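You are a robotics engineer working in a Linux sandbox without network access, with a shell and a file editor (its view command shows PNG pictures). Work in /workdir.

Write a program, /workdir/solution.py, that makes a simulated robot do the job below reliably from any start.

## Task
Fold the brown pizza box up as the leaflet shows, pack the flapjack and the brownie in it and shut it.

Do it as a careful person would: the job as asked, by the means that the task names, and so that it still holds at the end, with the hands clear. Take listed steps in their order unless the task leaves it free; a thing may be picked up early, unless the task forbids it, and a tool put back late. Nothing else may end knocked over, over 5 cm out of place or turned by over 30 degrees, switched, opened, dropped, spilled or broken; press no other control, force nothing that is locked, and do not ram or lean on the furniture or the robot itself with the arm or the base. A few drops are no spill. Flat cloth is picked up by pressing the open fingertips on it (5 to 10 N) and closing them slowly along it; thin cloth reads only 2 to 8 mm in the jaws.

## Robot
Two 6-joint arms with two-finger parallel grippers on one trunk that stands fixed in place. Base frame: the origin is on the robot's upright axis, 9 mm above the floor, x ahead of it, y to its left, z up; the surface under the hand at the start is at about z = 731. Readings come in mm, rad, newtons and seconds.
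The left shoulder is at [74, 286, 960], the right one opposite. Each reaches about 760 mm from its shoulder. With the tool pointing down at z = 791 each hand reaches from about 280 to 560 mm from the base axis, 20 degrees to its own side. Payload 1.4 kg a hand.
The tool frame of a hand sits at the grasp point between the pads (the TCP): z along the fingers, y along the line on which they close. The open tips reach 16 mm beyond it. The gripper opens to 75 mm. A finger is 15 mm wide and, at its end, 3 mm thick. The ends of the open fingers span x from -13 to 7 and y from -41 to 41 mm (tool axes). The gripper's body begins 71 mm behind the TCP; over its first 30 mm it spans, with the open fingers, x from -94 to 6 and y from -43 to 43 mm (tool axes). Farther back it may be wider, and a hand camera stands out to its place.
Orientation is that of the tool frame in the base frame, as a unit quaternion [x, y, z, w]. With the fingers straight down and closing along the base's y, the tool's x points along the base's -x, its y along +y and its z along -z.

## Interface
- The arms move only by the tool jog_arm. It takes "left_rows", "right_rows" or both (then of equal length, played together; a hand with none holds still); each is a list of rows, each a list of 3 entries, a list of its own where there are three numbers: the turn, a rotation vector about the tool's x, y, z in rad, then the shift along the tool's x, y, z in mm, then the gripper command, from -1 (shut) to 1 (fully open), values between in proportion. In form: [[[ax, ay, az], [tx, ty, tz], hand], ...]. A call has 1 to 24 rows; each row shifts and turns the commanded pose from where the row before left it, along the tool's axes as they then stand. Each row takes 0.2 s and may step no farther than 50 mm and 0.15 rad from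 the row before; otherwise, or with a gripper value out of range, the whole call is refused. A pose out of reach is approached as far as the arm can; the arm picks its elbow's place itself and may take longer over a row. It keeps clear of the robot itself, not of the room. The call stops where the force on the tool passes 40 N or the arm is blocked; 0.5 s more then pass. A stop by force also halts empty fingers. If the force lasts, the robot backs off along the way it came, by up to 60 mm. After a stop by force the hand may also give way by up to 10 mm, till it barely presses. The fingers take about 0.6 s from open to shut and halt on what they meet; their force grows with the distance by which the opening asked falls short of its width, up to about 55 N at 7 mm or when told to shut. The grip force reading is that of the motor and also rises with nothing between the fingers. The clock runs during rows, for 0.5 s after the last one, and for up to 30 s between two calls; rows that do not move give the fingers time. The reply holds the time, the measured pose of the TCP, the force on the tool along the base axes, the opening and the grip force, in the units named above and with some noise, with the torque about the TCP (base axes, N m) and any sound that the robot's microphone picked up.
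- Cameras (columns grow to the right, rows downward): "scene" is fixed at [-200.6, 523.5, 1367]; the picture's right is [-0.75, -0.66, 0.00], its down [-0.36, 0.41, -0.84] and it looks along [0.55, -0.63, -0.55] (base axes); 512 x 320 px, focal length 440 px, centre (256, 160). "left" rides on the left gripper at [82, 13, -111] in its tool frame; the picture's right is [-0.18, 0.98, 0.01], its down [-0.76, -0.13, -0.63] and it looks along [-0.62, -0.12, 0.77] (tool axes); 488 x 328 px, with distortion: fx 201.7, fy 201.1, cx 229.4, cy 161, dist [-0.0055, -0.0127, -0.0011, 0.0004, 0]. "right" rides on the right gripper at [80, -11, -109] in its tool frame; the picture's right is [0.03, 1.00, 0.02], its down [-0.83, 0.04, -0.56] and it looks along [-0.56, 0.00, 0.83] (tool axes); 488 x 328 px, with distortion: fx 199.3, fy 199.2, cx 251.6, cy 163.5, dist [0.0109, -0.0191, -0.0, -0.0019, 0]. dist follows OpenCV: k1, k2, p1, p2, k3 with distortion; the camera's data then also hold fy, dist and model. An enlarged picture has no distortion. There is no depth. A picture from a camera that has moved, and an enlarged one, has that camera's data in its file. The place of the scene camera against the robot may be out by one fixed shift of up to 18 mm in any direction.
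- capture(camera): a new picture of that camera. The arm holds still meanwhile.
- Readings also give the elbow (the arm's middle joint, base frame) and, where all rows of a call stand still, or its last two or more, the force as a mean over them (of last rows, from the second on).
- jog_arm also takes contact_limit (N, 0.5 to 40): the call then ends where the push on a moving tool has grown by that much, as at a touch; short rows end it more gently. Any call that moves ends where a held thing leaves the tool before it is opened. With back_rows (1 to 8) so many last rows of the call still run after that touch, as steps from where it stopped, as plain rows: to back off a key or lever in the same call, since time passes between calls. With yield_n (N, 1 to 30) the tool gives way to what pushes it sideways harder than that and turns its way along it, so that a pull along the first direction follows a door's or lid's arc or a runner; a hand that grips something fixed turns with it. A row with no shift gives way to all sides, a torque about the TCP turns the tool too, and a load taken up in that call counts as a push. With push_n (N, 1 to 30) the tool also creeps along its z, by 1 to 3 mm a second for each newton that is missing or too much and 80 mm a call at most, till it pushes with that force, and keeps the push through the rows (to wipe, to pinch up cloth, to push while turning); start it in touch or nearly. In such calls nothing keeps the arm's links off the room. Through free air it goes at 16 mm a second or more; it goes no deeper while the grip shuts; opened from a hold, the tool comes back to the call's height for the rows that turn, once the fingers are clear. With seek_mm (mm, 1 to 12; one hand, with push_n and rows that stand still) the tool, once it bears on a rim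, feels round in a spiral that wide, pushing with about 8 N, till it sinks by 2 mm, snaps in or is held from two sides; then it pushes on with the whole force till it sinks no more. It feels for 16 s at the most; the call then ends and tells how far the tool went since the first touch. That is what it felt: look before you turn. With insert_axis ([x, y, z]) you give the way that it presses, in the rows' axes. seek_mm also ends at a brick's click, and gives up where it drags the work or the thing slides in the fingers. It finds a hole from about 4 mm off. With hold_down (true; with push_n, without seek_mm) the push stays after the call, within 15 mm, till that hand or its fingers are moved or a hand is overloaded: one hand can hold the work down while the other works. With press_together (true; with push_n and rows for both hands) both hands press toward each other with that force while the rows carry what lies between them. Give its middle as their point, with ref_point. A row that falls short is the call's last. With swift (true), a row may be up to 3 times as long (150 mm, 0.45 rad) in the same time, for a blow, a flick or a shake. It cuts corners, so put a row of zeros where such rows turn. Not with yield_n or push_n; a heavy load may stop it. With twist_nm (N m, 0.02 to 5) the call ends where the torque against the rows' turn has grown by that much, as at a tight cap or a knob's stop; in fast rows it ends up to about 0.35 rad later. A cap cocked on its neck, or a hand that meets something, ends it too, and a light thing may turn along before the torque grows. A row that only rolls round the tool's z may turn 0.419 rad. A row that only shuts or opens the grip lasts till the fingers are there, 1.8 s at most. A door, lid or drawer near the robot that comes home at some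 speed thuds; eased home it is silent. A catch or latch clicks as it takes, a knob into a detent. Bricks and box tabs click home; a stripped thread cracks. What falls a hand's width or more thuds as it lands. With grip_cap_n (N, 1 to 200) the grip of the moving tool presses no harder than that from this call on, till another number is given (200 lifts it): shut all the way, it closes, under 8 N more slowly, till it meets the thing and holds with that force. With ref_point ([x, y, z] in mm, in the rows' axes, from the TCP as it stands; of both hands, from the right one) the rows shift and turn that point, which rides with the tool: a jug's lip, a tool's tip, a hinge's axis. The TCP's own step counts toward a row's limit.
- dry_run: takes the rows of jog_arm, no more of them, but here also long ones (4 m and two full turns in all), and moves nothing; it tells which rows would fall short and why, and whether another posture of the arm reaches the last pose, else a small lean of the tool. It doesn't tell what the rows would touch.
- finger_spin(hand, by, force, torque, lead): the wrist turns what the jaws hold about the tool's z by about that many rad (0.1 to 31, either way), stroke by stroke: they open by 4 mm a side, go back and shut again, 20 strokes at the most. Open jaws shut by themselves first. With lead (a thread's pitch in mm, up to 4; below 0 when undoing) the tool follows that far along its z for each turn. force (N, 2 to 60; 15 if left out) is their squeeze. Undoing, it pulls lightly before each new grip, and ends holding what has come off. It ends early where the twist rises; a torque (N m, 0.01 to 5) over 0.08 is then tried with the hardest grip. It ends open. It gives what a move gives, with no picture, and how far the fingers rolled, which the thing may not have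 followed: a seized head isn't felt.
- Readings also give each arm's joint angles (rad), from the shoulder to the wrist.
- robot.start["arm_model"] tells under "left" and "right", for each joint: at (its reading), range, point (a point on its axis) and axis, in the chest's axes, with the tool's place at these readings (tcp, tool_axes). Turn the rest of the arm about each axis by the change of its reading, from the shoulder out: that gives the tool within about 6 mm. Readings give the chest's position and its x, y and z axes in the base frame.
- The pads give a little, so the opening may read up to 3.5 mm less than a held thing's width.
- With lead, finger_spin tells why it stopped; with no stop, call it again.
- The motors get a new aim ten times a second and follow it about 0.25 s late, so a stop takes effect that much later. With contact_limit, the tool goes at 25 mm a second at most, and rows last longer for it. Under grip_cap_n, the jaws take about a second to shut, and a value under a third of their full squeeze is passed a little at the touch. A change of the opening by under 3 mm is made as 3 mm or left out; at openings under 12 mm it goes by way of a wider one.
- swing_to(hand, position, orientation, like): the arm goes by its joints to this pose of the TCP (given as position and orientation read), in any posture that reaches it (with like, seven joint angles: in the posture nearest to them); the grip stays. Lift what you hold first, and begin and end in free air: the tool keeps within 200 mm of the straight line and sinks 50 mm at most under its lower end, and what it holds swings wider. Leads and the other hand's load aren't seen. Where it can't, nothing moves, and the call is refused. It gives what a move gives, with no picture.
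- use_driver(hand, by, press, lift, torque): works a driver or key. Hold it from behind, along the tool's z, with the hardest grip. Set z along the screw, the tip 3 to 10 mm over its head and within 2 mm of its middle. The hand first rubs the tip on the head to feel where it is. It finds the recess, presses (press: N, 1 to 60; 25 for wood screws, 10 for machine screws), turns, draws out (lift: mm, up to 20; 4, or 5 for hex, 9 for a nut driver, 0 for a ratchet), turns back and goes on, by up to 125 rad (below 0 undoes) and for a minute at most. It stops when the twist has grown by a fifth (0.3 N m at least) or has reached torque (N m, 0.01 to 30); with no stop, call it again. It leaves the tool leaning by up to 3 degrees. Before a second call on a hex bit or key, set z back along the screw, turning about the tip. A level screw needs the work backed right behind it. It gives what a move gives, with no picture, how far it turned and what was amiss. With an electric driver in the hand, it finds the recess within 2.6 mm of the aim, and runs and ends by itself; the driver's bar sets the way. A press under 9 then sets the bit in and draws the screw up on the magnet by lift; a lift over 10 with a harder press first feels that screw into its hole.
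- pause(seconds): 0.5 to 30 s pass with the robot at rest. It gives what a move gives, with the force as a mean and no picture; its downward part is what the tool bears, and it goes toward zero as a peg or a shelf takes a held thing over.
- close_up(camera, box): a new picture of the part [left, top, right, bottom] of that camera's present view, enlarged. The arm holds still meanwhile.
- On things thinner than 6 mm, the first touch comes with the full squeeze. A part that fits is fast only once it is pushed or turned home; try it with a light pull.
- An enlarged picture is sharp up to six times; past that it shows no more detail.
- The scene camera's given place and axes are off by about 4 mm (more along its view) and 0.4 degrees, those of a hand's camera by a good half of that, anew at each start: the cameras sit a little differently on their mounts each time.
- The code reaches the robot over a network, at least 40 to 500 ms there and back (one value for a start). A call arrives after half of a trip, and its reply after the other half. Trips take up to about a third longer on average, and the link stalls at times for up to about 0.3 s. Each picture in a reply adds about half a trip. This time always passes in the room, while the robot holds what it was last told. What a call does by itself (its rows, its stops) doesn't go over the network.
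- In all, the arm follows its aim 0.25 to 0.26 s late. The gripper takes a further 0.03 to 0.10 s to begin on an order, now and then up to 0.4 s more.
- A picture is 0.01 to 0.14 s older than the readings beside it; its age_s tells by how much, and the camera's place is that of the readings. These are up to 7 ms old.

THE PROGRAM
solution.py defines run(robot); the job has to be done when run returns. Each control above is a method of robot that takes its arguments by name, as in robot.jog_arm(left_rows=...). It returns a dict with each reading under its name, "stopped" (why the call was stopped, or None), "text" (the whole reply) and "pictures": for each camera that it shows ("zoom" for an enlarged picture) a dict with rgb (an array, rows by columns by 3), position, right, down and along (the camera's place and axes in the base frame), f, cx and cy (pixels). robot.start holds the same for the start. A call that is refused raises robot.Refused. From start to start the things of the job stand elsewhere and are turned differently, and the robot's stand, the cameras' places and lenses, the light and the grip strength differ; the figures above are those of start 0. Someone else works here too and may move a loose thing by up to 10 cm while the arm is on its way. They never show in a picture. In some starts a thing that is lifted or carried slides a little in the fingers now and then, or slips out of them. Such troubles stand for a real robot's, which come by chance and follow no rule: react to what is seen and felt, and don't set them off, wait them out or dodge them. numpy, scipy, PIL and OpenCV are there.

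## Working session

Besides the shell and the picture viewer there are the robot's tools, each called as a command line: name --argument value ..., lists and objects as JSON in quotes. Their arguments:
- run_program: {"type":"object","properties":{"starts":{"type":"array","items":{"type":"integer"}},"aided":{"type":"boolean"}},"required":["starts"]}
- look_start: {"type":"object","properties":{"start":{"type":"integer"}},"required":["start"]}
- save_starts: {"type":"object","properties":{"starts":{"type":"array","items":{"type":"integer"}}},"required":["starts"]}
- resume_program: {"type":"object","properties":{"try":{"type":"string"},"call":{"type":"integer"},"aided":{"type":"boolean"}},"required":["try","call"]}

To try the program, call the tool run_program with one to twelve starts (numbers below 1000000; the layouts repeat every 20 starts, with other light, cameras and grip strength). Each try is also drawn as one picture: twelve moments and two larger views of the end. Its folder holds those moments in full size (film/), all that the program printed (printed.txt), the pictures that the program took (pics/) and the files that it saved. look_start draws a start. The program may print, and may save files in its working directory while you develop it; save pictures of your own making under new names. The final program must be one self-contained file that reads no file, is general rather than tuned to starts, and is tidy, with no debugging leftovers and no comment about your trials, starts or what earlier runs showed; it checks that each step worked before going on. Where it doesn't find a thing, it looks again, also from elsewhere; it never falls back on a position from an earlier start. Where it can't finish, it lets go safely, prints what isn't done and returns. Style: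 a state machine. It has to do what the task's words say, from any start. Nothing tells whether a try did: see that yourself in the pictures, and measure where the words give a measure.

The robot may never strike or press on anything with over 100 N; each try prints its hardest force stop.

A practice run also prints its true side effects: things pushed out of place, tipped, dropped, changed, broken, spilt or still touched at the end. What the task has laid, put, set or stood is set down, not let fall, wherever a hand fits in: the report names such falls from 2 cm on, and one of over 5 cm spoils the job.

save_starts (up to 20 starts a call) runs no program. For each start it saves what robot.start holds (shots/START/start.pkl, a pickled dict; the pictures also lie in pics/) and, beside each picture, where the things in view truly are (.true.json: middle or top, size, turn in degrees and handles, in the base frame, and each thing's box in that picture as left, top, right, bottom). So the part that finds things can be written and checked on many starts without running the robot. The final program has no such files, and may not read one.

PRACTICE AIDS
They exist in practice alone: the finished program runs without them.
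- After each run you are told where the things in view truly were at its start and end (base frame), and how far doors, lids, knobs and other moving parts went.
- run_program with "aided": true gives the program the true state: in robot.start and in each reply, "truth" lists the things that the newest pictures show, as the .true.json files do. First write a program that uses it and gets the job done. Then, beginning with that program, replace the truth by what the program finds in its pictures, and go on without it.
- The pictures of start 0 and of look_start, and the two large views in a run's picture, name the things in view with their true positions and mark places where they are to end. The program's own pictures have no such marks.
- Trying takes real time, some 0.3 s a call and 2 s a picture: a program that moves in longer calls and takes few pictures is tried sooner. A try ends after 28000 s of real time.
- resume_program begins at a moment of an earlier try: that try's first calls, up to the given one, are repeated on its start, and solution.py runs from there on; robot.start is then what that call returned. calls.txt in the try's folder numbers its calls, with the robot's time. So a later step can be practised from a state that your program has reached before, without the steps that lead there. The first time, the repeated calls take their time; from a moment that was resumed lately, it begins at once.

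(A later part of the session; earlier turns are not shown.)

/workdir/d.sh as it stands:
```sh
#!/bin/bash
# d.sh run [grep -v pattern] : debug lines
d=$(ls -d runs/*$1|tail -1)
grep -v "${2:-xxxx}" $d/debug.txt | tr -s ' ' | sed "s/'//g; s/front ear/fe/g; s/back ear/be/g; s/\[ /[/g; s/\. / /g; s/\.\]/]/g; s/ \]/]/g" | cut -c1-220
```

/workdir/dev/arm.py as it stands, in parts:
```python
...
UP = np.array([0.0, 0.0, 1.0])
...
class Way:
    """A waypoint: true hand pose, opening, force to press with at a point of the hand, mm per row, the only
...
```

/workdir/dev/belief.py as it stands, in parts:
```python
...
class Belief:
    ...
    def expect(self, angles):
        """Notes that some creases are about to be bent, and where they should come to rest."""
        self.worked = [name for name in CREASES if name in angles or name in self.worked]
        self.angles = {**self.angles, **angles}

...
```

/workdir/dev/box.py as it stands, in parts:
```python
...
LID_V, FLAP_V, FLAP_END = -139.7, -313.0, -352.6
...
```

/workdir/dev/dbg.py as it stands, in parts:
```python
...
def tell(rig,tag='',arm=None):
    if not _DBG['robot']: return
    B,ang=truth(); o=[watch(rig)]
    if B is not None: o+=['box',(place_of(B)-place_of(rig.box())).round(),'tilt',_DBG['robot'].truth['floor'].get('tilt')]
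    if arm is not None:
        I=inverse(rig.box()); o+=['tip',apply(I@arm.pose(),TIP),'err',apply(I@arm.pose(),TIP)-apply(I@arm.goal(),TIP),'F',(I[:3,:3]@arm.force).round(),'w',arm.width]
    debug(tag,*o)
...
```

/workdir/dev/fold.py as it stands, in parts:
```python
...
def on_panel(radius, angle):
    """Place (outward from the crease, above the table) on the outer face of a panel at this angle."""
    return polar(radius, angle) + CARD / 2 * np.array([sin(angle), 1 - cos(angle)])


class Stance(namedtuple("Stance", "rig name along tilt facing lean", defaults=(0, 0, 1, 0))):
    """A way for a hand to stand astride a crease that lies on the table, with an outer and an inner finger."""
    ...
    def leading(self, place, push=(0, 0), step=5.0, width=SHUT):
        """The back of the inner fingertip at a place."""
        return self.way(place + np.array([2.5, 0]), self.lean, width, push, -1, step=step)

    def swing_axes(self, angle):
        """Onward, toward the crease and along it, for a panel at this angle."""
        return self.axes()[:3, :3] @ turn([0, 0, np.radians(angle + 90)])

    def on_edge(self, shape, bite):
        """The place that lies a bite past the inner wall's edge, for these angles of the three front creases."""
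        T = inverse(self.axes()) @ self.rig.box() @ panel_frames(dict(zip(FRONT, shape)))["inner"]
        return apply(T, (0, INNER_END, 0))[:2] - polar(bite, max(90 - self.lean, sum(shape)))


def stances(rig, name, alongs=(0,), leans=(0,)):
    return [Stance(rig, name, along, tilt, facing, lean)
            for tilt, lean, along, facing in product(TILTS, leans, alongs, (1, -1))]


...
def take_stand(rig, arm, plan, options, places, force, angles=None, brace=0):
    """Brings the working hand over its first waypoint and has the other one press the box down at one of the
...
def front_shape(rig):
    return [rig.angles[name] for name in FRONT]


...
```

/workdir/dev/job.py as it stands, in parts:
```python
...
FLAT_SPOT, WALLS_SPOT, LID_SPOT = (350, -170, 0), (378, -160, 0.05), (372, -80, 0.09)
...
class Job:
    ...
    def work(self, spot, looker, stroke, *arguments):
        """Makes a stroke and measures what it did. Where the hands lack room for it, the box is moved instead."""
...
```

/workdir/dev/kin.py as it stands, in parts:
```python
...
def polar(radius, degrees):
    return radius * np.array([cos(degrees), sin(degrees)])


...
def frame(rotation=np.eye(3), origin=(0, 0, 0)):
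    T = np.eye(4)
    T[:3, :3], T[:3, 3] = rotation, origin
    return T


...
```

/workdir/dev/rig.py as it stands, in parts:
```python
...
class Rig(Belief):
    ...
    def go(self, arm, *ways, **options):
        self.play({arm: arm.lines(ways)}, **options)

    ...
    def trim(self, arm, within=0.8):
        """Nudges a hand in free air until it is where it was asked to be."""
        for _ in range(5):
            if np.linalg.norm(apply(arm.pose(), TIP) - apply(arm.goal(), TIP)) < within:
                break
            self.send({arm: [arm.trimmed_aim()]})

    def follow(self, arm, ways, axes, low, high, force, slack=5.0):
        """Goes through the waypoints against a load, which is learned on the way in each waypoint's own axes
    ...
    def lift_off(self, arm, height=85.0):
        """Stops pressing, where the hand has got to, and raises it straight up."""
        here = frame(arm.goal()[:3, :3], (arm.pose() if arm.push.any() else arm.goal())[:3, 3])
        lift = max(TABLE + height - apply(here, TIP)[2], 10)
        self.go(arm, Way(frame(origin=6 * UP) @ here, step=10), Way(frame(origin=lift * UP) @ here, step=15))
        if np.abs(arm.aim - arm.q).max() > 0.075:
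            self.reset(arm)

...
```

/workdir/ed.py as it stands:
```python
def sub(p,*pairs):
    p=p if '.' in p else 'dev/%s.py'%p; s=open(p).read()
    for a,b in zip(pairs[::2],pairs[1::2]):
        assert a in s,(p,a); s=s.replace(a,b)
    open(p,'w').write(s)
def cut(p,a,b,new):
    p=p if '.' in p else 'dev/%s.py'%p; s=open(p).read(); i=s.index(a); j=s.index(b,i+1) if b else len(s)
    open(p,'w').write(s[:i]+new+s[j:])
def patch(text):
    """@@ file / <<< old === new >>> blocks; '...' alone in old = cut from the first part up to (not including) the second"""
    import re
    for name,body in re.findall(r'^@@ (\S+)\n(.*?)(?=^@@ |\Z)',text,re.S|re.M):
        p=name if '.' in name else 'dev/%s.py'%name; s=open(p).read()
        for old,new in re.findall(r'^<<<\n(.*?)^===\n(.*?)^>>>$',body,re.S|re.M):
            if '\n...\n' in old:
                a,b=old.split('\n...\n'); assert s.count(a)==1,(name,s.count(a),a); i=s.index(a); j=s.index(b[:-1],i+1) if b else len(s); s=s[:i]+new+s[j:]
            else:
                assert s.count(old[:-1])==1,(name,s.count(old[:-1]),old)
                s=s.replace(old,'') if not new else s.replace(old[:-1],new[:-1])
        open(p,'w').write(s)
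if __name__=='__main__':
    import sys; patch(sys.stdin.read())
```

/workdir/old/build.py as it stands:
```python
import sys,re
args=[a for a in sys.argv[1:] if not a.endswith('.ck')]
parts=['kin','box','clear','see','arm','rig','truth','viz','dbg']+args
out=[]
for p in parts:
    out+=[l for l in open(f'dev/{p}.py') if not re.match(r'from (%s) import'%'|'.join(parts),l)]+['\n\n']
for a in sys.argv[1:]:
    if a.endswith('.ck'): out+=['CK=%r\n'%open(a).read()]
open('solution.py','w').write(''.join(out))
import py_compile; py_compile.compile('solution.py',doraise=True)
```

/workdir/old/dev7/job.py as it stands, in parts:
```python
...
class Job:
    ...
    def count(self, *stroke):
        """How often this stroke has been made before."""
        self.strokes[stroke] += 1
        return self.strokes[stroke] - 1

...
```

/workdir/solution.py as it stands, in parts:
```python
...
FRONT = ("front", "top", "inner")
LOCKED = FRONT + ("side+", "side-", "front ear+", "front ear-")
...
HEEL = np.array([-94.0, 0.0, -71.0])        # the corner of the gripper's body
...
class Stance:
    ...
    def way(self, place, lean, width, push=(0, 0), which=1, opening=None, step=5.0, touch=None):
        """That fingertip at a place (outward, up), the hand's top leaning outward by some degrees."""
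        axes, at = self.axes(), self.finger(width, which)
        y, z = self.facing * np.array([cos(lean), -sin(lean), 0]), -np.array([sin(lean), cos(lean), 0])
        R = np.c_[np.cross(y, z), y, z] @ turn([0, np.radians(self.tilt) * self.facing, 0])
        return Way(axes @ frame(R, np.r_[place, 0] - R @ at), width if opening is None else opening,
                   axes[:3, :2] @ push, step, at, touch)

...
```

```bash
cd /workdir && python3 ed.py <<'E'
@@ fold
<<<
def rolling(stance, shape, force=0.0):
...
def lid_end(rig, radius=LID_V - FLAP_V, lid=None):
===
def rolling(stance, shape, force=0.0):
    """The inner finger on the inner wall, and the outer one close behind the front wall, lest this gives way."""
    stance = stance._replace(lean=np.interp(sum(shape), (160, 240), (stance.lean, 2)))
    place = stance.on_edge(shape, 10)
    wall = np.array([on_panel(radius, shape[0]) - place for radius in range(51, 0, -5)])
    beside = wall @ polar(1, 90 - stance.lean) > min(-6, wall[1] @ polar(1, 90 - stance.lean))
    width = (wall[beside] @ polar(1, -stance.lean)).max() + 3
    return stance.leading(place, polar(force, sum(shape) + 90), width=max(width, SHUT))


def heeled(stance):
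    """Both walls held loosely near one end, the hand tilted so that its heel lies on their ridge."""
    return Way(stance._replace(tilt=27).way((2.5, 14), 0, LOOSE).pose, LOOSE, step=3, on_box=True)


def stand_before_front(rig, locking=False):
    def plan(stance):
        ways = [stance.leading((110, 85)), stance.leading(stance.on_edge(shape, 0) + (10, 0)),
                stance.leading(stance.on_edge((95, 46, 44), 11), (-2, -8))]
        return ways + [rolling(stance, (70, 26, 26)), rolling(stance, (82, 44, 58), 12), rolling(stance, (88, 52, 104), 8),
                       stance.way((2, 15), 0, 18), heeled(stance)] * locking

    shape = front_shape(rig)
    options = stances(rig, "front", leans=(24,))
    if locking:
        options = [Stance(rig, "front", along, tilt, 1, 24) for tilt, along in product((0, 7, -7), (-55, -45, -62))]
    return take_stand(rig, rig.left, plan, options, [(0, -45), (-25, -45), (0, -125)], 16, dict.fromkeys(FRONT, 90))


def raise_front(rig):
    """Lifts the front by the inner wall's edge till the front wall is upright, and curls the two creases on it."""
    arm, stance, begin = rig.left, stand_before_front(rig), front_shape(rig)
    bite = min(stance.on_edge(begin, 0)[1] - 1, 12)
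    touch = stance.on_edge(begin, bite)
    shapes = [(front, 12, 10) for front in (6, 16, 28, 44, 60, 78) if front > begin[0] + 4]
    shapes = np.maximum(shapes + [(93, 17, 14), (95, 30, 22), (95, 42, 32), (95, 46, 44)], (0, begin[1] + 6, begin[2] + 6))
    rig.expect({"front": 55, "top": 24, "inner": 22})
    rig.go(arm, stance.leading(touch + (9, 5), step=12), grip_cap_n=200)
    rig.trim(arm, 1.5)
    rig.go(arm, stance.leading(touch + (6, 0)), stance.leading(touch, (-2, 0)))
    rig.follow(arm, [stance.leading(stance.on_edge(shape, bite)) for shape in shapes],
               [stance.swing_axes(sum(shape)) for shape in shapes], (1, -1, -2), (10, 2.5, 2), (2, 1.5, 0))
    rig.go(arm, stance.leading((-10, 84)), stance.leading((45, 84)), stance.leading((70, 95)))
    rig.lift_off(arm, 120)
    rig.lift_off(rig.right)


def roll_and_lock(rig):
    """Rolls the inner wall down over the ears and takes both walls between the fingers. The gripper's heel then
    presses on their ridge while the fingers close, till the tabs click into their slots."""
    arm, stance, begin = rig.left, stand_before_front(rig, True), front_shape(rig)
    shapes = [(front, 0, 0) for front in (25, 40, 55) if front > begin[0] + 8]
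    shapes += [(70, 26, 26), (78, 33, 35), (81, 39, 46), (82, 44, 58), (83, 46, 74), (85, 48, 89), (88, 52, 104)]
    shapes = np.maximum(shapes, np.minimum((0, begin[1] + 5, begin[2] + 8), (0, 44, 85)))
    near = rolling(stance, np.subtract(begin, (6, 0, 10)))
    rig.expect({"front": 58, "top": 33, "inner": 65})
    rig.go(arm, stance.leading((80, 105), step=14), Way(frame(origin=20 * UP) @ near.pose, near.opening, step=12), near,
           grip_cap_n=200)
    rig.trim(arm, 1.5)
    rolled = rig.follow(arm, [rolling(stance, shape) for shape in shapes], [stance.swing_axes(sum(shape)) for shape in shapes],
                        (1, -5 * (sum(begin[1:]) > 70), -2), (20, 2.5, 2), (3, 0.5, 0))
    if rolled >= len(shapes) - 1:
        rig.heard, holding = "", stance.way((2.5, 15), 0, LOOSE, step=3)
        rig.go(arm, holding, rest=4)
        tell(rig, 'pinched', arm)  #DEV
        rig.lift_off(rig.right)
        rig.go(arm, heeled(stance))
        for force, opening in ((6, LOOSE), (13, LOOSE), *product((20, 26, 31), (LOOSE, TIGHT))):
            if rig.heard.count("click") < 2:
                rig.go(arm, Way(heeled(stance).pose, opening, -force * UP, 5, HEEL), rest=4)
                tell(rig, 'F %d' % force, arm)  #DEV
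        if "click" in rig.heard:
            rig.angles = {**rig.angles, **LOCKED}
        rig.go(arm, heeled(stance), holding, stance.way((10, 20), 0, 28), rest=3)
    else:
        rig.go(arm, *[rolling(stance, shape) for shape in shapes[rolled::-1]], near)
    rig.lift_off(arm, 115)
    rig.lift_off(rig.right)


>>>
<<<
SHUT = 1.0
===
SHUT, TIGHT, LOOSE = 1.0, 9.3, 12.5         # openings; the last two are for the double front wall
>>>
@@ job
<<<
            self.work(WALLS_SPOT, rig.left, lift_front if height < 24 else raise_front)
===
            self.work(WALLS_SPOT, rig.left, raise_front)
>>>
<<<
        height = Stance(rig, "front").on_edge(front_shape(rig), 0)[1]
        if height < 6.5:
===
        if Stance(rig, "front").on_edge(front_shape(rig), 0)[1] < 10:
>>>
<<<
        if self.rig.rigid:
            return True
        self.work(LID_SPOT, self.rig.left, roll_and_lock)
        return False
===
        rig = self.rig
        if rig.angles["front"] > 80 and sum(front_shape(rig)) > 250:
            rig.angles = {**rig.angles, **LOCKED}
            return True
        for name in ("side+", "side-"):
            if rig.angles[name] < 78 and self.strokes[straighten, name] <= self.strokes[roll_and_lock,]:
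                self.work(LID_SPOT, rig.right, straighten, name)
                return False
        self.work(LID_SPOT, rig.left, roll_and_lock)
        return False
>>>
<<<
min(145 + 8 * self.strokes[tuck_ear, name], 161))
===
min(146 + 7 * self.strokes[tuck_ear, name], 160))
>>>
@@ mock.py
<<<
    if self.left.push[2]<-29: self.heard='click'
===
    if self.left.push[2]<-25: self.heard='click, click'
>>>
E
export OMP_NUM_THREADS=1; (time python3 mock.py 9 -v) 2>&1 | cut -c1-150 | sed "s/\['[a-z_', ]*\]//" & python3 mock.py 3 2>&1 | cut -c1-150 > /tmp/m3.txt; wait; cat /tmp/m3.txt
```

```text
[0] ! choose  (('side+', 0, 10, 1, 14), ((-40, 20), 90, 30, -1)) 1.0 ['<genexpr>', 'stands', 'pry', 'work', 'pry_up', 'take_stand', 'choose_both']
[0] ! choose  (('side+', -55, 10, 1, 12), ((-45, 60), 65, 15, 1)) 0.8 ['<genexpr>', 'stands', 'work', 'bend_over', 'take_stand', 'choose_both']
[0] ! choose  (('side-', 0, -30, -1, 7.5), ((40, 35), 90, 38, -1)) 2.9 ['<genexpr>', 'stands', 'pry', 'work', 'pry_up', 'take_stand', 'choose_both']
[0] ! choose  (('side-', -55, -10, -1, 5), ((25, 60), 65, 38, -1)) 1.9 ['<genexpr>', 'stands', 'work', 'bend_over', 'take_stand', 'choose_both']
close: hands 112 trunk 28 margin 0.19 ['sides', '<genexpr>', 'stands', 'work', 'bend_over', 'go']
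[0] ! choose  ((120, 0), ((0, 80), 65, 0, 1)) 0.4 
[0] ! choose  ((-90, 26), ((0, 55), 140, 15, -1)) 1.4 
[0] ! choose  ((110, 26), ((0, -55), -40, 0, 1)) 1.1 
[0] ! choose  ((90, 26), ((0, -55), -140, 0, -1)) 1.0 
[0] ! choose  (('inner', 0, 0, 1, 14), ((0, -30), -90, 0, 1)) 0.0 
[0] ! choose  (('front', 0, 0, 1, 24), ((0, -45), -40, 0, 1)) 0.1 
[0] ! place roll_and_lock [ 367. -165.   -7.] [370. -80.   4.] 0.5 2 
[0] ! choose  [('side+', 0, 0, -1, -2)] 0.0 
[0] ! choose  (('front', -45, 0, 1, 24), ((0, -125), -90, 0, 1)) 0.5 
[0] ! choose  (('wing+', 40, 20, 1, 10), ((-40, -180), 90, 45, -1)) 2.6 ['<genexpr>', 'stands', 'pry', 'work', 'pry_up', 'take_stand', 'choose_both']
[0] ! choose  (('wing+', 0, 30, 1, 5), ((-45, -175), 90, 38, -1)) 2.7 ['<genexpr>', 'stands', 'work', 'bend_over', 'take_stand', 'choose_both']
[0] ! choose  (('wing-', 25, 0, -1, 14), ((40, -180), 115, 45, -1)) 1.9 ['<genexpr>', 'stands', 'pry', 'work', 'pry_up', 'take_stand', 'choose_both']
[0] ! choose  (('wing-', -20, 0, -1, 12), ((35, -180), 115, 45, -1)) 1.7 ['<genexpr>', 'stands', 'work', 'bend_over', 'take_stand', 'choose_both']
[0] ! choose  (('flap', -20, 0, -1, 14), ((-25, -200), 90, 45, -1)) 1.6 
[0] ! choose  (('flap', 25, -10, -1, 12), ((-35, -200), 90, 45, -1)) 2.1 
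[0] ! choose  (('back', 0, 20, -1, 54), ((0, 12), 65, 0, -1)) 0.9 
[0] ! choose  (('back', 0, 20, -1, 54), ((0, 40), 90, 15, -1)) 1.3 
[0] ! choose  [(12, 0, 0)] 2.9 
[0] ! choose  [(12, 0, 0)] 3.3 
[0] ! choose  (('front', 0, 0, 1, 38), ('back', 0, 10, -1, 58)) 0.4 
The box is folded, packed and shut.
9 ok 1164.0 s

real	0m46.603s
user	0m45.966s
sys	0m0.271s
[0] ! place pry_up [ 306. -192.  -11.] [ 380. -200.    4.] 2.0 2 ['<genexpr>', 'stands', 'pry', 'work']
[0] ! place roll_and_lock [ 380. -199.    4.] [ 370. -100.    4.] 0.9 2 ['work']
[0] ! place pry_up [ 370. -100.    4.] [ 360. -100.    0.] 2.4 5 ['<genexpr>', 'stands', 'pry', 'work']
[0] ! place pry_up [359. -99.   0.] [ 340. -100.    8.] 11.3 31 ['<genexpr>', 'stands', 'pry', 'work']
[0] ! place pry_up [ 340. -100.    8.] None 8.1 31 ['<genexpr>', 'stands', 'pry', 'work']
[0] ! choose  (('wing-', 25, 0, -1, 14), ((40, -180), 115, 45, -1)) 11.1 ['<genexpr>', 'stands', 'pry', 'work', 'pry_up', 'take_stand', 'choose_both']
[0] ! place pry_up [ 340. -100.    8.] [ 350. -100.   -4.] 1.9 28 ['stands', 'pry', 'work']
[0] ! place pack_bar [349. -98.  -4.] None 14.0 31 ['work']
[0] ! choose  None 17.0 ['work', 'pack_bar', 'pack_bar', 'choose']
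[0] ! TROUBLE the hands have no room to work ['pack', 'work', 'pack_bar', 'pack_bar', 'choose', 'settle'] []
3 stopped
```

```bash
cd /workdir && python3 build.py until=sides turns=5 troubles=2
```

```text
(no output)
```

run_program --starts '[9,0,7]' --aided true

```text
start 9: the simulator could not run this start; take another

start 0: the simulator could not run this start; take another

start 7: the simulator could not run this start; take another
```

```bash
cd /workdir; ls -lt runs | head -5; ls runs/058* 2>/dev/null | head -30; df -h /workdir /tmp | cat; du -sh runs; free -m
```

```text
total 276
drwxr-xr-x 4 agent agent 4096 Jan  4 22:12 057_start9
drwxr-xr-x 4 agent agent 4096 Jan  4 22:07 057_start7
drwxr-xr-x 4 agent agent 4096 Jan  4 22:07 057_start13
drwxr-xr-x 4 agent agent 4096 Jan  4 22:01 057_start12
Filesystem      Size  Used Avail Use% Mounted on
/dev/vda        252G  3.0G   79G   4% /
/dev/vda        252G  3.0G   79G   4% /
1.4G	runs
               total        used        free      shared  buff/cache   available
Mem:            3984         298        3552          13         360        3685
Swap:              0           0           0
```

run_program --starts '[29,20,27]' --aided true

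```text
start 29: the program ran to its end; ended at 581 s after 349 calls; force stops 0; side effects: none; picture: runs/059_start29/film.png
truly, at the start (base frame, mm): brown pizza box middle [367.0, -165.0, 742.0], turned 173.0 degrees; flapjack middle [423.0, 169.0, 761.0], turned 75.0 degrees; brown pizza box inside top [367.0, -167.0, 744.0], turned 173.0 degrees; brownie middle [338.0, 215.0, 761.0], turned -106.0 degrees; brown pizza box right side middle [257.0, -151.0, 742.0], turned to 0.0 degrees (shut 90.0, open 0.0); brown pizza box right front ear middle [272.0, -35.0, 742.0], turned to -0.0 degrees (shut 90.0, open 0.0); brown pizza box front wall middle [382.0, -50.0, 742.0], turned to -0.0 degrees (shut 90.0, open 0.0); brown pizza box right back ear middle [243.0, -265.0, 742.0], turned to 0.0 degrees (shut 90.0, open 0.0); brown pizza box wall top middle [385.0, -23.0, 742.0], turned to -0.0 degrees (shut 90.0, open 0.0); brown pizza box back wall middle [353.0, -280.0, 742.0], turned to -0.0 degrees (shut 90.0, open 0.0); brown pizza box inner wall middle [388.0, 4.0, 742.0], turned to 0.0 degrees (shut 90.0, open 0.0); brown pizza box left side middle [477.0, -179.0, 742.0], turned to 0.0 degrees (shut 90.0, open 0.0); brown pizza box left front ear middle [492.0, -62.0, 742.0], turned to -0.0 degrees (shut 90.0, open 0.0); brown pizza box left back ear middle [462.0, -293.0, 742.0], turned to 0.0 degrees (shut 90.0, open 0.0); brown pizza box right lid wing middle [239.0, -380.0, 742.0], turned to 0.0 degrees (shut 90.0, open 0.0); brown pizza box lid middle [339.0, -389.0, 742.0], turned to 0.0 degrees (shut 90.0, open 0.0)
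truly, at the end (base frame, mm): brown pizza box middle [361.0, -166.0, 743.0], turned 170.0 degrees; flapjack middle [423.0, 169.0, 761.0], turned 75.0 degrees; brown pizza box inside top [360.0, -168.0, 744.0], turned 170.0 degrees; brownie middle [338.0, 215.0, 761.0], turned -106.0 degrees; brown pizza box left side middle [450.0, -182.0, 766.0], turned to 80.1 degrees (shut 90.0, open 0.0); brown pizza box left back ear middle [430.0, -296.0, 766.0], turned to -1.1 degrees (shut 90.0, open 0.0); brown pizza box back wall middle [340.0, -281.0, 743.0], turned to 0.0 degrees (shut 90.0, open 0.0); brown pizza box left front ear middle [471.0, -67.0, 766.0], turned to -1.1 degrees (shut 90.0, open 0.0); brown pizza box front wall middle [381.0, -52.0, 743.0], turned to 0.0 degrees (shut 90.0, open 0.0); brown pizza box left lid wing middle [420.0, -410.0, 743.0], turned to 0.0 degrees (shut 90.0, open 0.0); brown pizza box wall top middle [386.0, -26.0, 743.0], turned to -0.0 degrees (shut 90.0, open 0.0); brown pizza box right side middle [252.0, -147.0, 743.0], turned to 0.0 degrees (shut 90.0, open 0.0); yellow t-shirt middle [621.0, -60.0, 773.0], its own corners (two of the hem, then the upper outer ends) [[542.0, -67.0, 742.0], [613.0, -56.0, 742.0], [673.0, -156.0, 742.0], [563.0, 15.0, 742.0]], the middle of its top edge [705.0, -79.0, 746.0], 21% lying open; brown pizza box lid middle [321.0, -389.0, 743.0], turned to -0.0 degrees (shut 90.0, open 0.0); brown pizza box right back ear middle [232.0, -261.0, 743.0], turned to 0.0 degrees (shut 90.0, open 0.0); brown pizza box inner wall middle [390.0, 1.0, 743.0], turned to 0.0 degrees (shut 90.0, open 0.0)
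truly, parts that move: brown pizza box right side turns from 90 (shut) to 0 (open) degrees: 0 at the start, 0 to 0 on the way, 0 at the end; brown pizza box right front ear turns from 90 (shut) to 0 (open) degrees: -0 at the start, -0 to -0 on the way, 0 at the end; brown pizza box front wall turns from 90 (shut) to 0 (open) degrees: -0 at the start, -0 to -0 on the way, 0 at the end; brown pizza box right back ear turns from 90 (shut) to 0 (open) degrees: 0 at the start, 0 to 0 on the way, 0 at the end; brown pizza box wall top turns from 90 (shut) to 0 (open) degrees: -0 at the start, -0 to -0 on the way, -0 at the end; brown pizza box back wall turns from 90 (shut) to 0 (open) degrees: -0 at the start, -0 to -0 on the way, 0 at the end; brown pizza box inner wall turns from 90 (shut) to 0 (open) degrees: 0 at the start, 0 to 0 on the way, 0 at the end; brown pizza box left side turns from 90 (shut) to 0 (open) degrees: 0 at the start, 0 to 134.8 on the way, 80.1 at the end

start 20: the program ran to its end; ended at 515 s after 343 calls; force stops 0; side effects: none; picture: runs/059_start20/film.png
truly, at the start (base frame, mm): brown pizza box middle [324.0, -229.0, 733.0], turned 166.0 degrees; flapjack middle [310.0, 154.0, 752.0], turned 110.0 degrees; brown pizza box inside top [324.0, -231.0, 734.0], turned 166.0 degrees; brownie middle [377.0, 212.0, 752.0], turned -80.0 degrees; brown pizza box front wall middle [352.0, -117.0, 733.0], turned to -0.0 degrees (shut 90.0, open 0.0); brown pizza box wall top middle [359.0, -90.0, 733.0], turned to -0.0 degrees (shut 90.0, open 0.0); brown pizza box left side middle [432.0, -256.0, 733.0], turned to 0.0 degrees (shut 90.0, open 0.0); brown pizza box left front ear middle [460.0, -142.0, 733.0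], turned to -0.0 degrees (shut 90.0, open 0.0); brown pizza box right side middle [217.0, -203.0, 733.0], turned to 0.0 degrees (shut 90.0, open 0.0); brown pizza box inner wall middle [365.0, -64.0, 733.0], turned to 0.0 degrees (shut 90.0, open 0.0); brown pizza box right front ear middle [245.0, -89.0, 733.0], turned to -0.0 degrees (shut 90.0, open 0.0); brown pizza box back wall middle [297.0, -342.0, 733.0], turned to -0.0 degrees (shut 90.0, open 0.0); brown pizza box left back ear middle [404.0, -368.0, 733.0], turned to 0.0 degrees (shut 90.0, open 0.0); brown pizza box right back ear middle [190.0, -315.0, 733.0], turned to 0.0 degrees (shut 90.0, open 0.0); yellow t-shirt middle [589.0, -100.0, 763.0], its own corners (two of the hem, then the upper outer ends) [[510.0, -98.0, 733.0], [582.0, -95.0, 733.0], [630.0, -202.0, 732.0], [541.0, -19.0, 732.0]], the middle of its top edge [671.0, -129.0, 736.0], 21% lying open; tray bake board middle [329.0, 182.0, 737.0], turned -68.0 degrees
truly, at the end (base frame, mm): brown pizza box middle [387.0, -160.0, 733.0], turned 176.0 degrees; flapjack middle [310.0, 154.0, 752.0], turned 110.0 degrees; brown pizza box inside top [387.0, -161.0, 734.0], turned 176.0 degrees; brownie middle [377.0, 212.0, 752.0], turned -80.0 degrees; brown pizza box left side middle [477.0, -166.0, 757.0], turned to 81.1 degrees (shut 90.0, open 0.0); brown pizza box left back ear middle [470.0, -281.0, 756.0], turned to -1.3 degrees (shut 90.0, open 0.0); brown pizza box back wall middle [379.0, -275.0, 733.0], turned to -0.0 degrees (shut 90.0, open 0.0); brown pizza box left front ear middle [485.0, -49.0, 756.0], turned to -1.3 degrees (shut 90.0, open 0.0); brown pizza box right side middle [282.0, -153.0, 749.0], turned to 41.9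 degrees (shut 90.0, open 0.0); brown pizza box front wall middle [395.0, -44.0, 733.0], turned to 0.2 degrees (shut 90.0, open 0.0); brown pizza box right back ear middle [275.0, -268.0, 749.0], turned to 0.2 degrees (shut 90.0, open 0.0); yellow t-shirt middle [589.0, -100.0, 763.0], its own corners (two of the hem, then the upper outer ends) [[510.0, -98.0, 733.0], [582.0, -95.0, 733.0], [630.0, -202.0, 732.0], [541.0, -19.0, 732.0]], the middle of its top edge [671.0, -129.0, 736.0], 21% lying open; brown pizza box wall top middle [396.0, -17.0, 733.0], turned to -0.0 degrees (shut 90.0, open 0.0); brown pizza box right front ear middle [291.0, -35.0, 749.0], turned to 0.0 degrees (shut 90.0, open 0.0); brown pizza box inner wall middle [398.0, 10.0, 733.0], turned to -0.0 degrees (shut 90.0, open 0.0); brown pizza box lid middle [371.0, -385.0, 733.0], turned to 0.0 degrees (shut 90.0, open 0.0)
truly, parts that move: brown pizza box front wall turns from 90 (shut) to 0 (open) degrees: -0 at the start, -0 to 0.2 on the way, 0.2 at the end; brown pizza box wall top turns from 90 (shut) to 0 (open) degrees: -0 at the start, -0 to -0 on the way, -0 at the end; brown pizza box left side turns from 90 (shut) to 0 (open) degrees: 0 at the start, 0 to 137 on the way, 81.1 at the end; brown pizza box left front ear turns from 90 (shut) to 0 (open) degrees: -0 at the start, -5 to -0 on the way, -1.3 at the end; brown pizza box right side turns from 90 (shut) to 0 (open) degrees: 0 at the start, 0 to 56.6 on the way, 41.9 at the end; brown pizza box inner wall turns from 90 (shut) to 0 (open) degrees: 0 at the start, 0 to 0 on the way, -0 at the end; brown pizza box right front ear turns from 90 (shut) to 0 (open) degrees: -0 at the start, -0 to -0 on the way, 0 at the end;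 brown pizza box back wall turns from 90 (shut) to 0 (open) degrees: -0 at the start, -0.3 to 0.2 on the way, -0 at the end

start 27: the program ran to its end; ended at 663 s after 335 calls; force stops 0; side effects: none; picture: runs/059_start27/film.png
truly, at the start (base frame, mm): brown pizza box middle [353.0, -199.0, 741.0], turned 154.0 degrees; flapjack middle [320.0, 155.0, 759.0], turned 88.0 degrees; brown pizza box inside top [352.0, -200.0, 743.0], turned 154.0 degrees; brownie middle [398.0, 92.0, 759.0], turned -120.0 degrees; brown pizza box back wall middle [302.0, -303.0, 741.0], turned to 0.1 degrees (shut 90.0, open 0.0); brown pizza box left side middle [452.0, -247.0, 741.0], turned to 0.0 degrees (shut 90.0, open 0.0); brown pizza box right side middle [253.0, -151.0, 741.0], turned to -0.0 degrees (shut 90.0, open 0.0); brown pizza box left back ear middle [402.0, -350.0, 741.0], turned to -0.0 degrees (shut 90.0, open 0.0); brown pizza box front wall middle [403.0, -94.0, 742.0], turned to -0.1 degrees (shut 90.0, open 0.0); brown pizza box right back ear middle [203.0, -254.0, 741.0], turned to 0.1 degrees (shut 90.0, open 0.0); tray bake board middle [370.0, 126.0, 744.0], turned -104.0 degrees; brown pizza box wall top middle [415.0, -70.0, 742.0], turned to -0.0 degrees (shut 90.0, open 0.0); brown pizza box left front ear middle [503.0, -141.0, 742.0], turned to 1.4 degrees (shut 90.0, open 0.0); brown pizza box right front ear middle [304.0, -45.0, 742.0], turned to -0.0 degrees (shut 90.0, open 0.0); brown pizza box lid middle [254.0, -402.0, 741.0], turned to 0.2 degrees (shut 90.0, open 0.0); brown pizza box inner wall middle [427.0, -46.0, 742.0], turned to -0.0 degrees (shut 90.0, open 0.0)
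truly, at the end (base frame, mm): brown pizza box middle [372.0, -196.0, 741.0], turned 172.0 degrees; flapjack middle [320.0, 155.0, 759.0], turned 88.0 degrees; brown pizza box inside top [372.0, -198.0, 742.0], turned 172.0 degrees; brownie middle [398.0, 92.0, 759.0], turned -120.0 degrees; brown pizza box left side middle [461.0, -209.0, 765.0], turned to 82.4 degrees (shut 90.0, open 0.0); brown pizza box left front ear middle [479.0, -93.0, 764.0], turned to -1.9 degrees (shut 90.0, open 0.0); brown pizza box left back ear middle [445.0, -323.0, 764.0], turned to -0.9 degrees (shut 90.0, open 0.0); yellow t-shirt middle [568.0, -128.0, 763.0], its own corners (two of the hem, then the upper outer ends) [[486.0, -93.0, 771.0], [574.0, -142.0, 741.0], [625.0, -251.0, 740.0], [540.0, -61.0, 740.0]], the middle of its top edge [666.0, -176.0, 745.0], 23% lying open; brown pizza box front wall middle [389.0, -81.0, 741.0], turned to 0.1 degrees (shut 90.0, open 0.0); brown pizza box back wall middle [356.0, -311.0, 741.0], turned to -0.1 degrees (shut 90.0, open 0.0); brown pizza box wall top middle [393.0, -54.0, 741.0], turned to -0.0 degrees (shut 90.0, open 0.0); brown pizza box inner wall middle [397.0, -28.0, 741.0], turned to -0.0 degrees (shut 90.0, open 0.0); brown pizza box right side middle [263.0, -180.0, 741.0], turned to 0.0 degrees (shut 90.0, open 0.0); brown pizza box right front ear middle [280.0, -64.0, 741.0], turned to 0.2 degrees (shut 90.0, open 0.0); brown pizza box right back ear middle [246.0, -294.0, 741.0], turned to 0.5 degrees (shut 90.0, open 0.0); brown pizza box left lid wing middle [439.0, -437.0, 741.0], turned to -0.0 degrees (shut 90.0, open 0.0)
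truly, parts that move: brown pizza box back wall turns from 90 (shut) to 0 (open) degrees: 0.1 at the start, -0.1 to 0.3 on the way, -0.1 at the end; brown pizza box left side turns from 90 (shut) to 0 (open) degrees: 0 at the start, 0 to 137.7 on the way, 82.4 at the end; brown pizza box right side turns from 90 (shut) to 0 (open) degrees: -0 at the start, -0 to -0 on the way, 0 at the end; brown pizza box left back ear turns from 90 (shut) to 0 (open) degrees: -0 at the start, -6.6 to -0 on the way, -0.9 at the end; brown pizza box front wall turns from 90 (shut) to 0 (open) degrees: -0.1 at the start, -0.1 to 0.1 on the way, 0.1 at the end; brown pizza box right back ear turns from 90 (shut) to 0 (open) degrees: 0.1 at the start, 0.1 to 0.5 on the way, 0.5 at the end; brown pizza box wall top turns from 90 (shut) to 0 (open) degrees: -0 at the start, -0 to -0 on the way, -0 at the end; brown pizza box left front ear turns from 90 (shut) to 0 (open) degrees: 1.4 at the start, -6.4 to 4 on the way, -1.9 at the end
```

```bash
cd /workdir; ./d.sh 059_start29 "look" | cut -c1-150 | head -90
```

```text
[0] == survey 1 t=0
[17] lens right [-2.1 1.3 0.2]
[53] lens left [-3 -3.4 0.3]
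[78] leaflet 580.0 -256.0 4 0.24
[84] == sides 1 t=147
[84] ! choose ((side+, 0, 20, 1, 14), ((-40, 20), 90, 30, -1)) 1.5
[105] loaded 0 box [-3 3 -0] tilt 0 tip [110.5 2.2 6.9] err [-6.5 -2.6 0.8] F [13 -2 1] w 38.0
[107] follow 0 [2 14 0] [6.6 -8.4 -2.9] [-0.2 0.1] 0
[109] follow 0 [3.7 14 -0.4] [3.7 -6.2 -2.6] [-0.2 0.1] 3
[111] follow 1 [4.5 14 -0.8] [5.5 -8.7 -3] [-0.2 0.1] 11
[113] follow 1 [6 14 -1.2] [-46.8 -92.4 4.4] [-0 0] 0
[115] follow 1 [12 14 -0.5] [-49.3 -92.6 5] [-0 0] 0
[133] seen [372 -168 -7] side+ 12(0)
[133] == sides 2 t=226
[133] ! choose ((side+, 15, 20, 1, 14), ((-40, 20), 115, 30, -1)) 1.6
[152] loaded 0 box [-5 3 -0] tilt 0 tip [107.6 18.1 6.9] err [-9.4 -1.6 0.8] F [20 0 1] w 38.2
[154] follow 0 [2 16 0] [4.6 -10.3 -1.6] [-0.1 -0] 2
[156] follow 0 [3.6 16 -0.2] [3.7 -9.8 -1.4] [-0.1 -0] 3
[158] follow 0 [5 16 -0.4] [0.2 -9.5 -1] [-0.1 -0] 7
[160] follow 1 [5.5 16 -0.6] [-35.9 -92 -3.4] [0.1 -0.4] 0
[162] follow 1 [12 16 -1.1] [-37.5 -93.1 -3.1] [0.2 -0.3] 0
[180] seen [372 -167 -7] side+ 12(0)
[180] == sides 3 t=298
[180] ! choose ((side+, 0, 20, 1, 10), ((-40, 35), 90, 30, -1)) 1.8
[203] loaded 0 box [-5 3 -0] tilt 0 tip [100.8 2.8 6.4] err [-8.6 -2 0.3] F [14 -0 2] w 52.8
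[205] follow 0 [2 13 0] [6.1 -8.5 -1.8] [-0.1 -0] 0
[207] follow 0 [3.7 13 -0.3] [3.6 -7.8 -1.4] [-0.2 -0] 3
[209] follow 1 [4.7 13 -0.5] [6.9 -10.8 -1.9] [-0.2 -0.1] 9
[211] follow 1 [7.2 13 -0.7] [3.4 -9.8 -2.1] [-0.3 -0] 13
[213] follow 1 [8.7 13 -1] [-32.8 -89.1 0.9] [-0.1 0] 0
[215] follow 1 [12 13 -0.9] [-38.4 -94.6 0.3] [-0.1 0] 0
[235] seen [372 -167 -8] side+ 12(0)
[235] == sides 4 t=373
[235] ! choose ((side+, 0, 30, 1, 14), ((-40, 35), 65, 15, 1)) 1.8
[256] loaded -0 box [-5 3 -0] tilt 0 tip [108 2.2 8] err [-9.1 -2.2 1.1] F [19 -0 1] w 38.2
[258] follow 0 [2 18 0] [4.1 -9.9 -2.3] [-0.1 -0] 2
[260] follow 0 [3.3 18 -0.4] [3.6 -10.1 -1.7] [-0.1 -0.1] 2
[262] follow 0 [4.6 18 -0.7] [0.3 -9.8 -1.7] [-0.1 -0.1] 6
[264] follow 1 [5.2 18 -0.9] [4.9 -10.4 -2] [-0.1 -0.1] 10
[266] follow 1 [6.9 18 -1.3] [1.5 -10 -1.9] [-0.2 -0.1] 14
[268] follow 2 [7.8 18 -1.6] [-67.3 -99.9 3.8] [0.1 -0.2] 5
[270] follow 2 [11.5 18 -0.8] [-87.7 -107.2 0.9] [0.1 -0.2] 5
[272] follow 2 [12 18 -0.6] [-87.9 -107.2 0.9] [0.1 -0.2] 5
[290] seen [371 -168 -8] side+ 14(5)
[290] == sides 5 t=451
[290] ! choose ((side+, -55, 10, 1, 12), ((-45, 60), 65, 15, 1)) 0.8
[313] follow 0 [4.2 3 0] [-1.9 -2.2 -0.9] [-0.1 -0] 12
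[315] follow 1 [3.7 2.8 -0.1] [3.7 -2.3 -2.4] [-0.9 -0.4] 20
[317] follow 2 [4.4 2.6 -0.4] [9.6 -4.9 -6] [-2.3 -1] 24
[319] follow 2 [5.7 2.1 -1.2] [8.6 -4.7 -6] [-2.3 -0.9] 25
[321] follow 2 [6.8 1.5 -2] [6.7 -3.9 -5.8] [-2.3 -0.9] 27
[323] follow 2 [7.7 1.1 -2] [4.1 -2.6 -5.7] [-2.4 -1] 31
[325] follow 3 [8.2 0.8 -2] [0.9 1.8 -5] [-2.4 -1] 51
[327] follow 4 [8.3 1.1 -2] [-18.6 -1.8 0.8] [-2.4 -1] 101
[329] follow 6 [6.7 0.6 -1.9] [-18.2 2.1 1] [-2.4 -1] 134
[331] follow 8 [5.1 1.1 -1.7] [3.1 2.6 2.3] [-2.4 -1] 135
[331] bent side+ 135
[349] seen [364 -169 -10] side+ 79(80)
[349] == sides 6 t=580
[349] end t=580 wall=828 cpu=26 22:43:40
```

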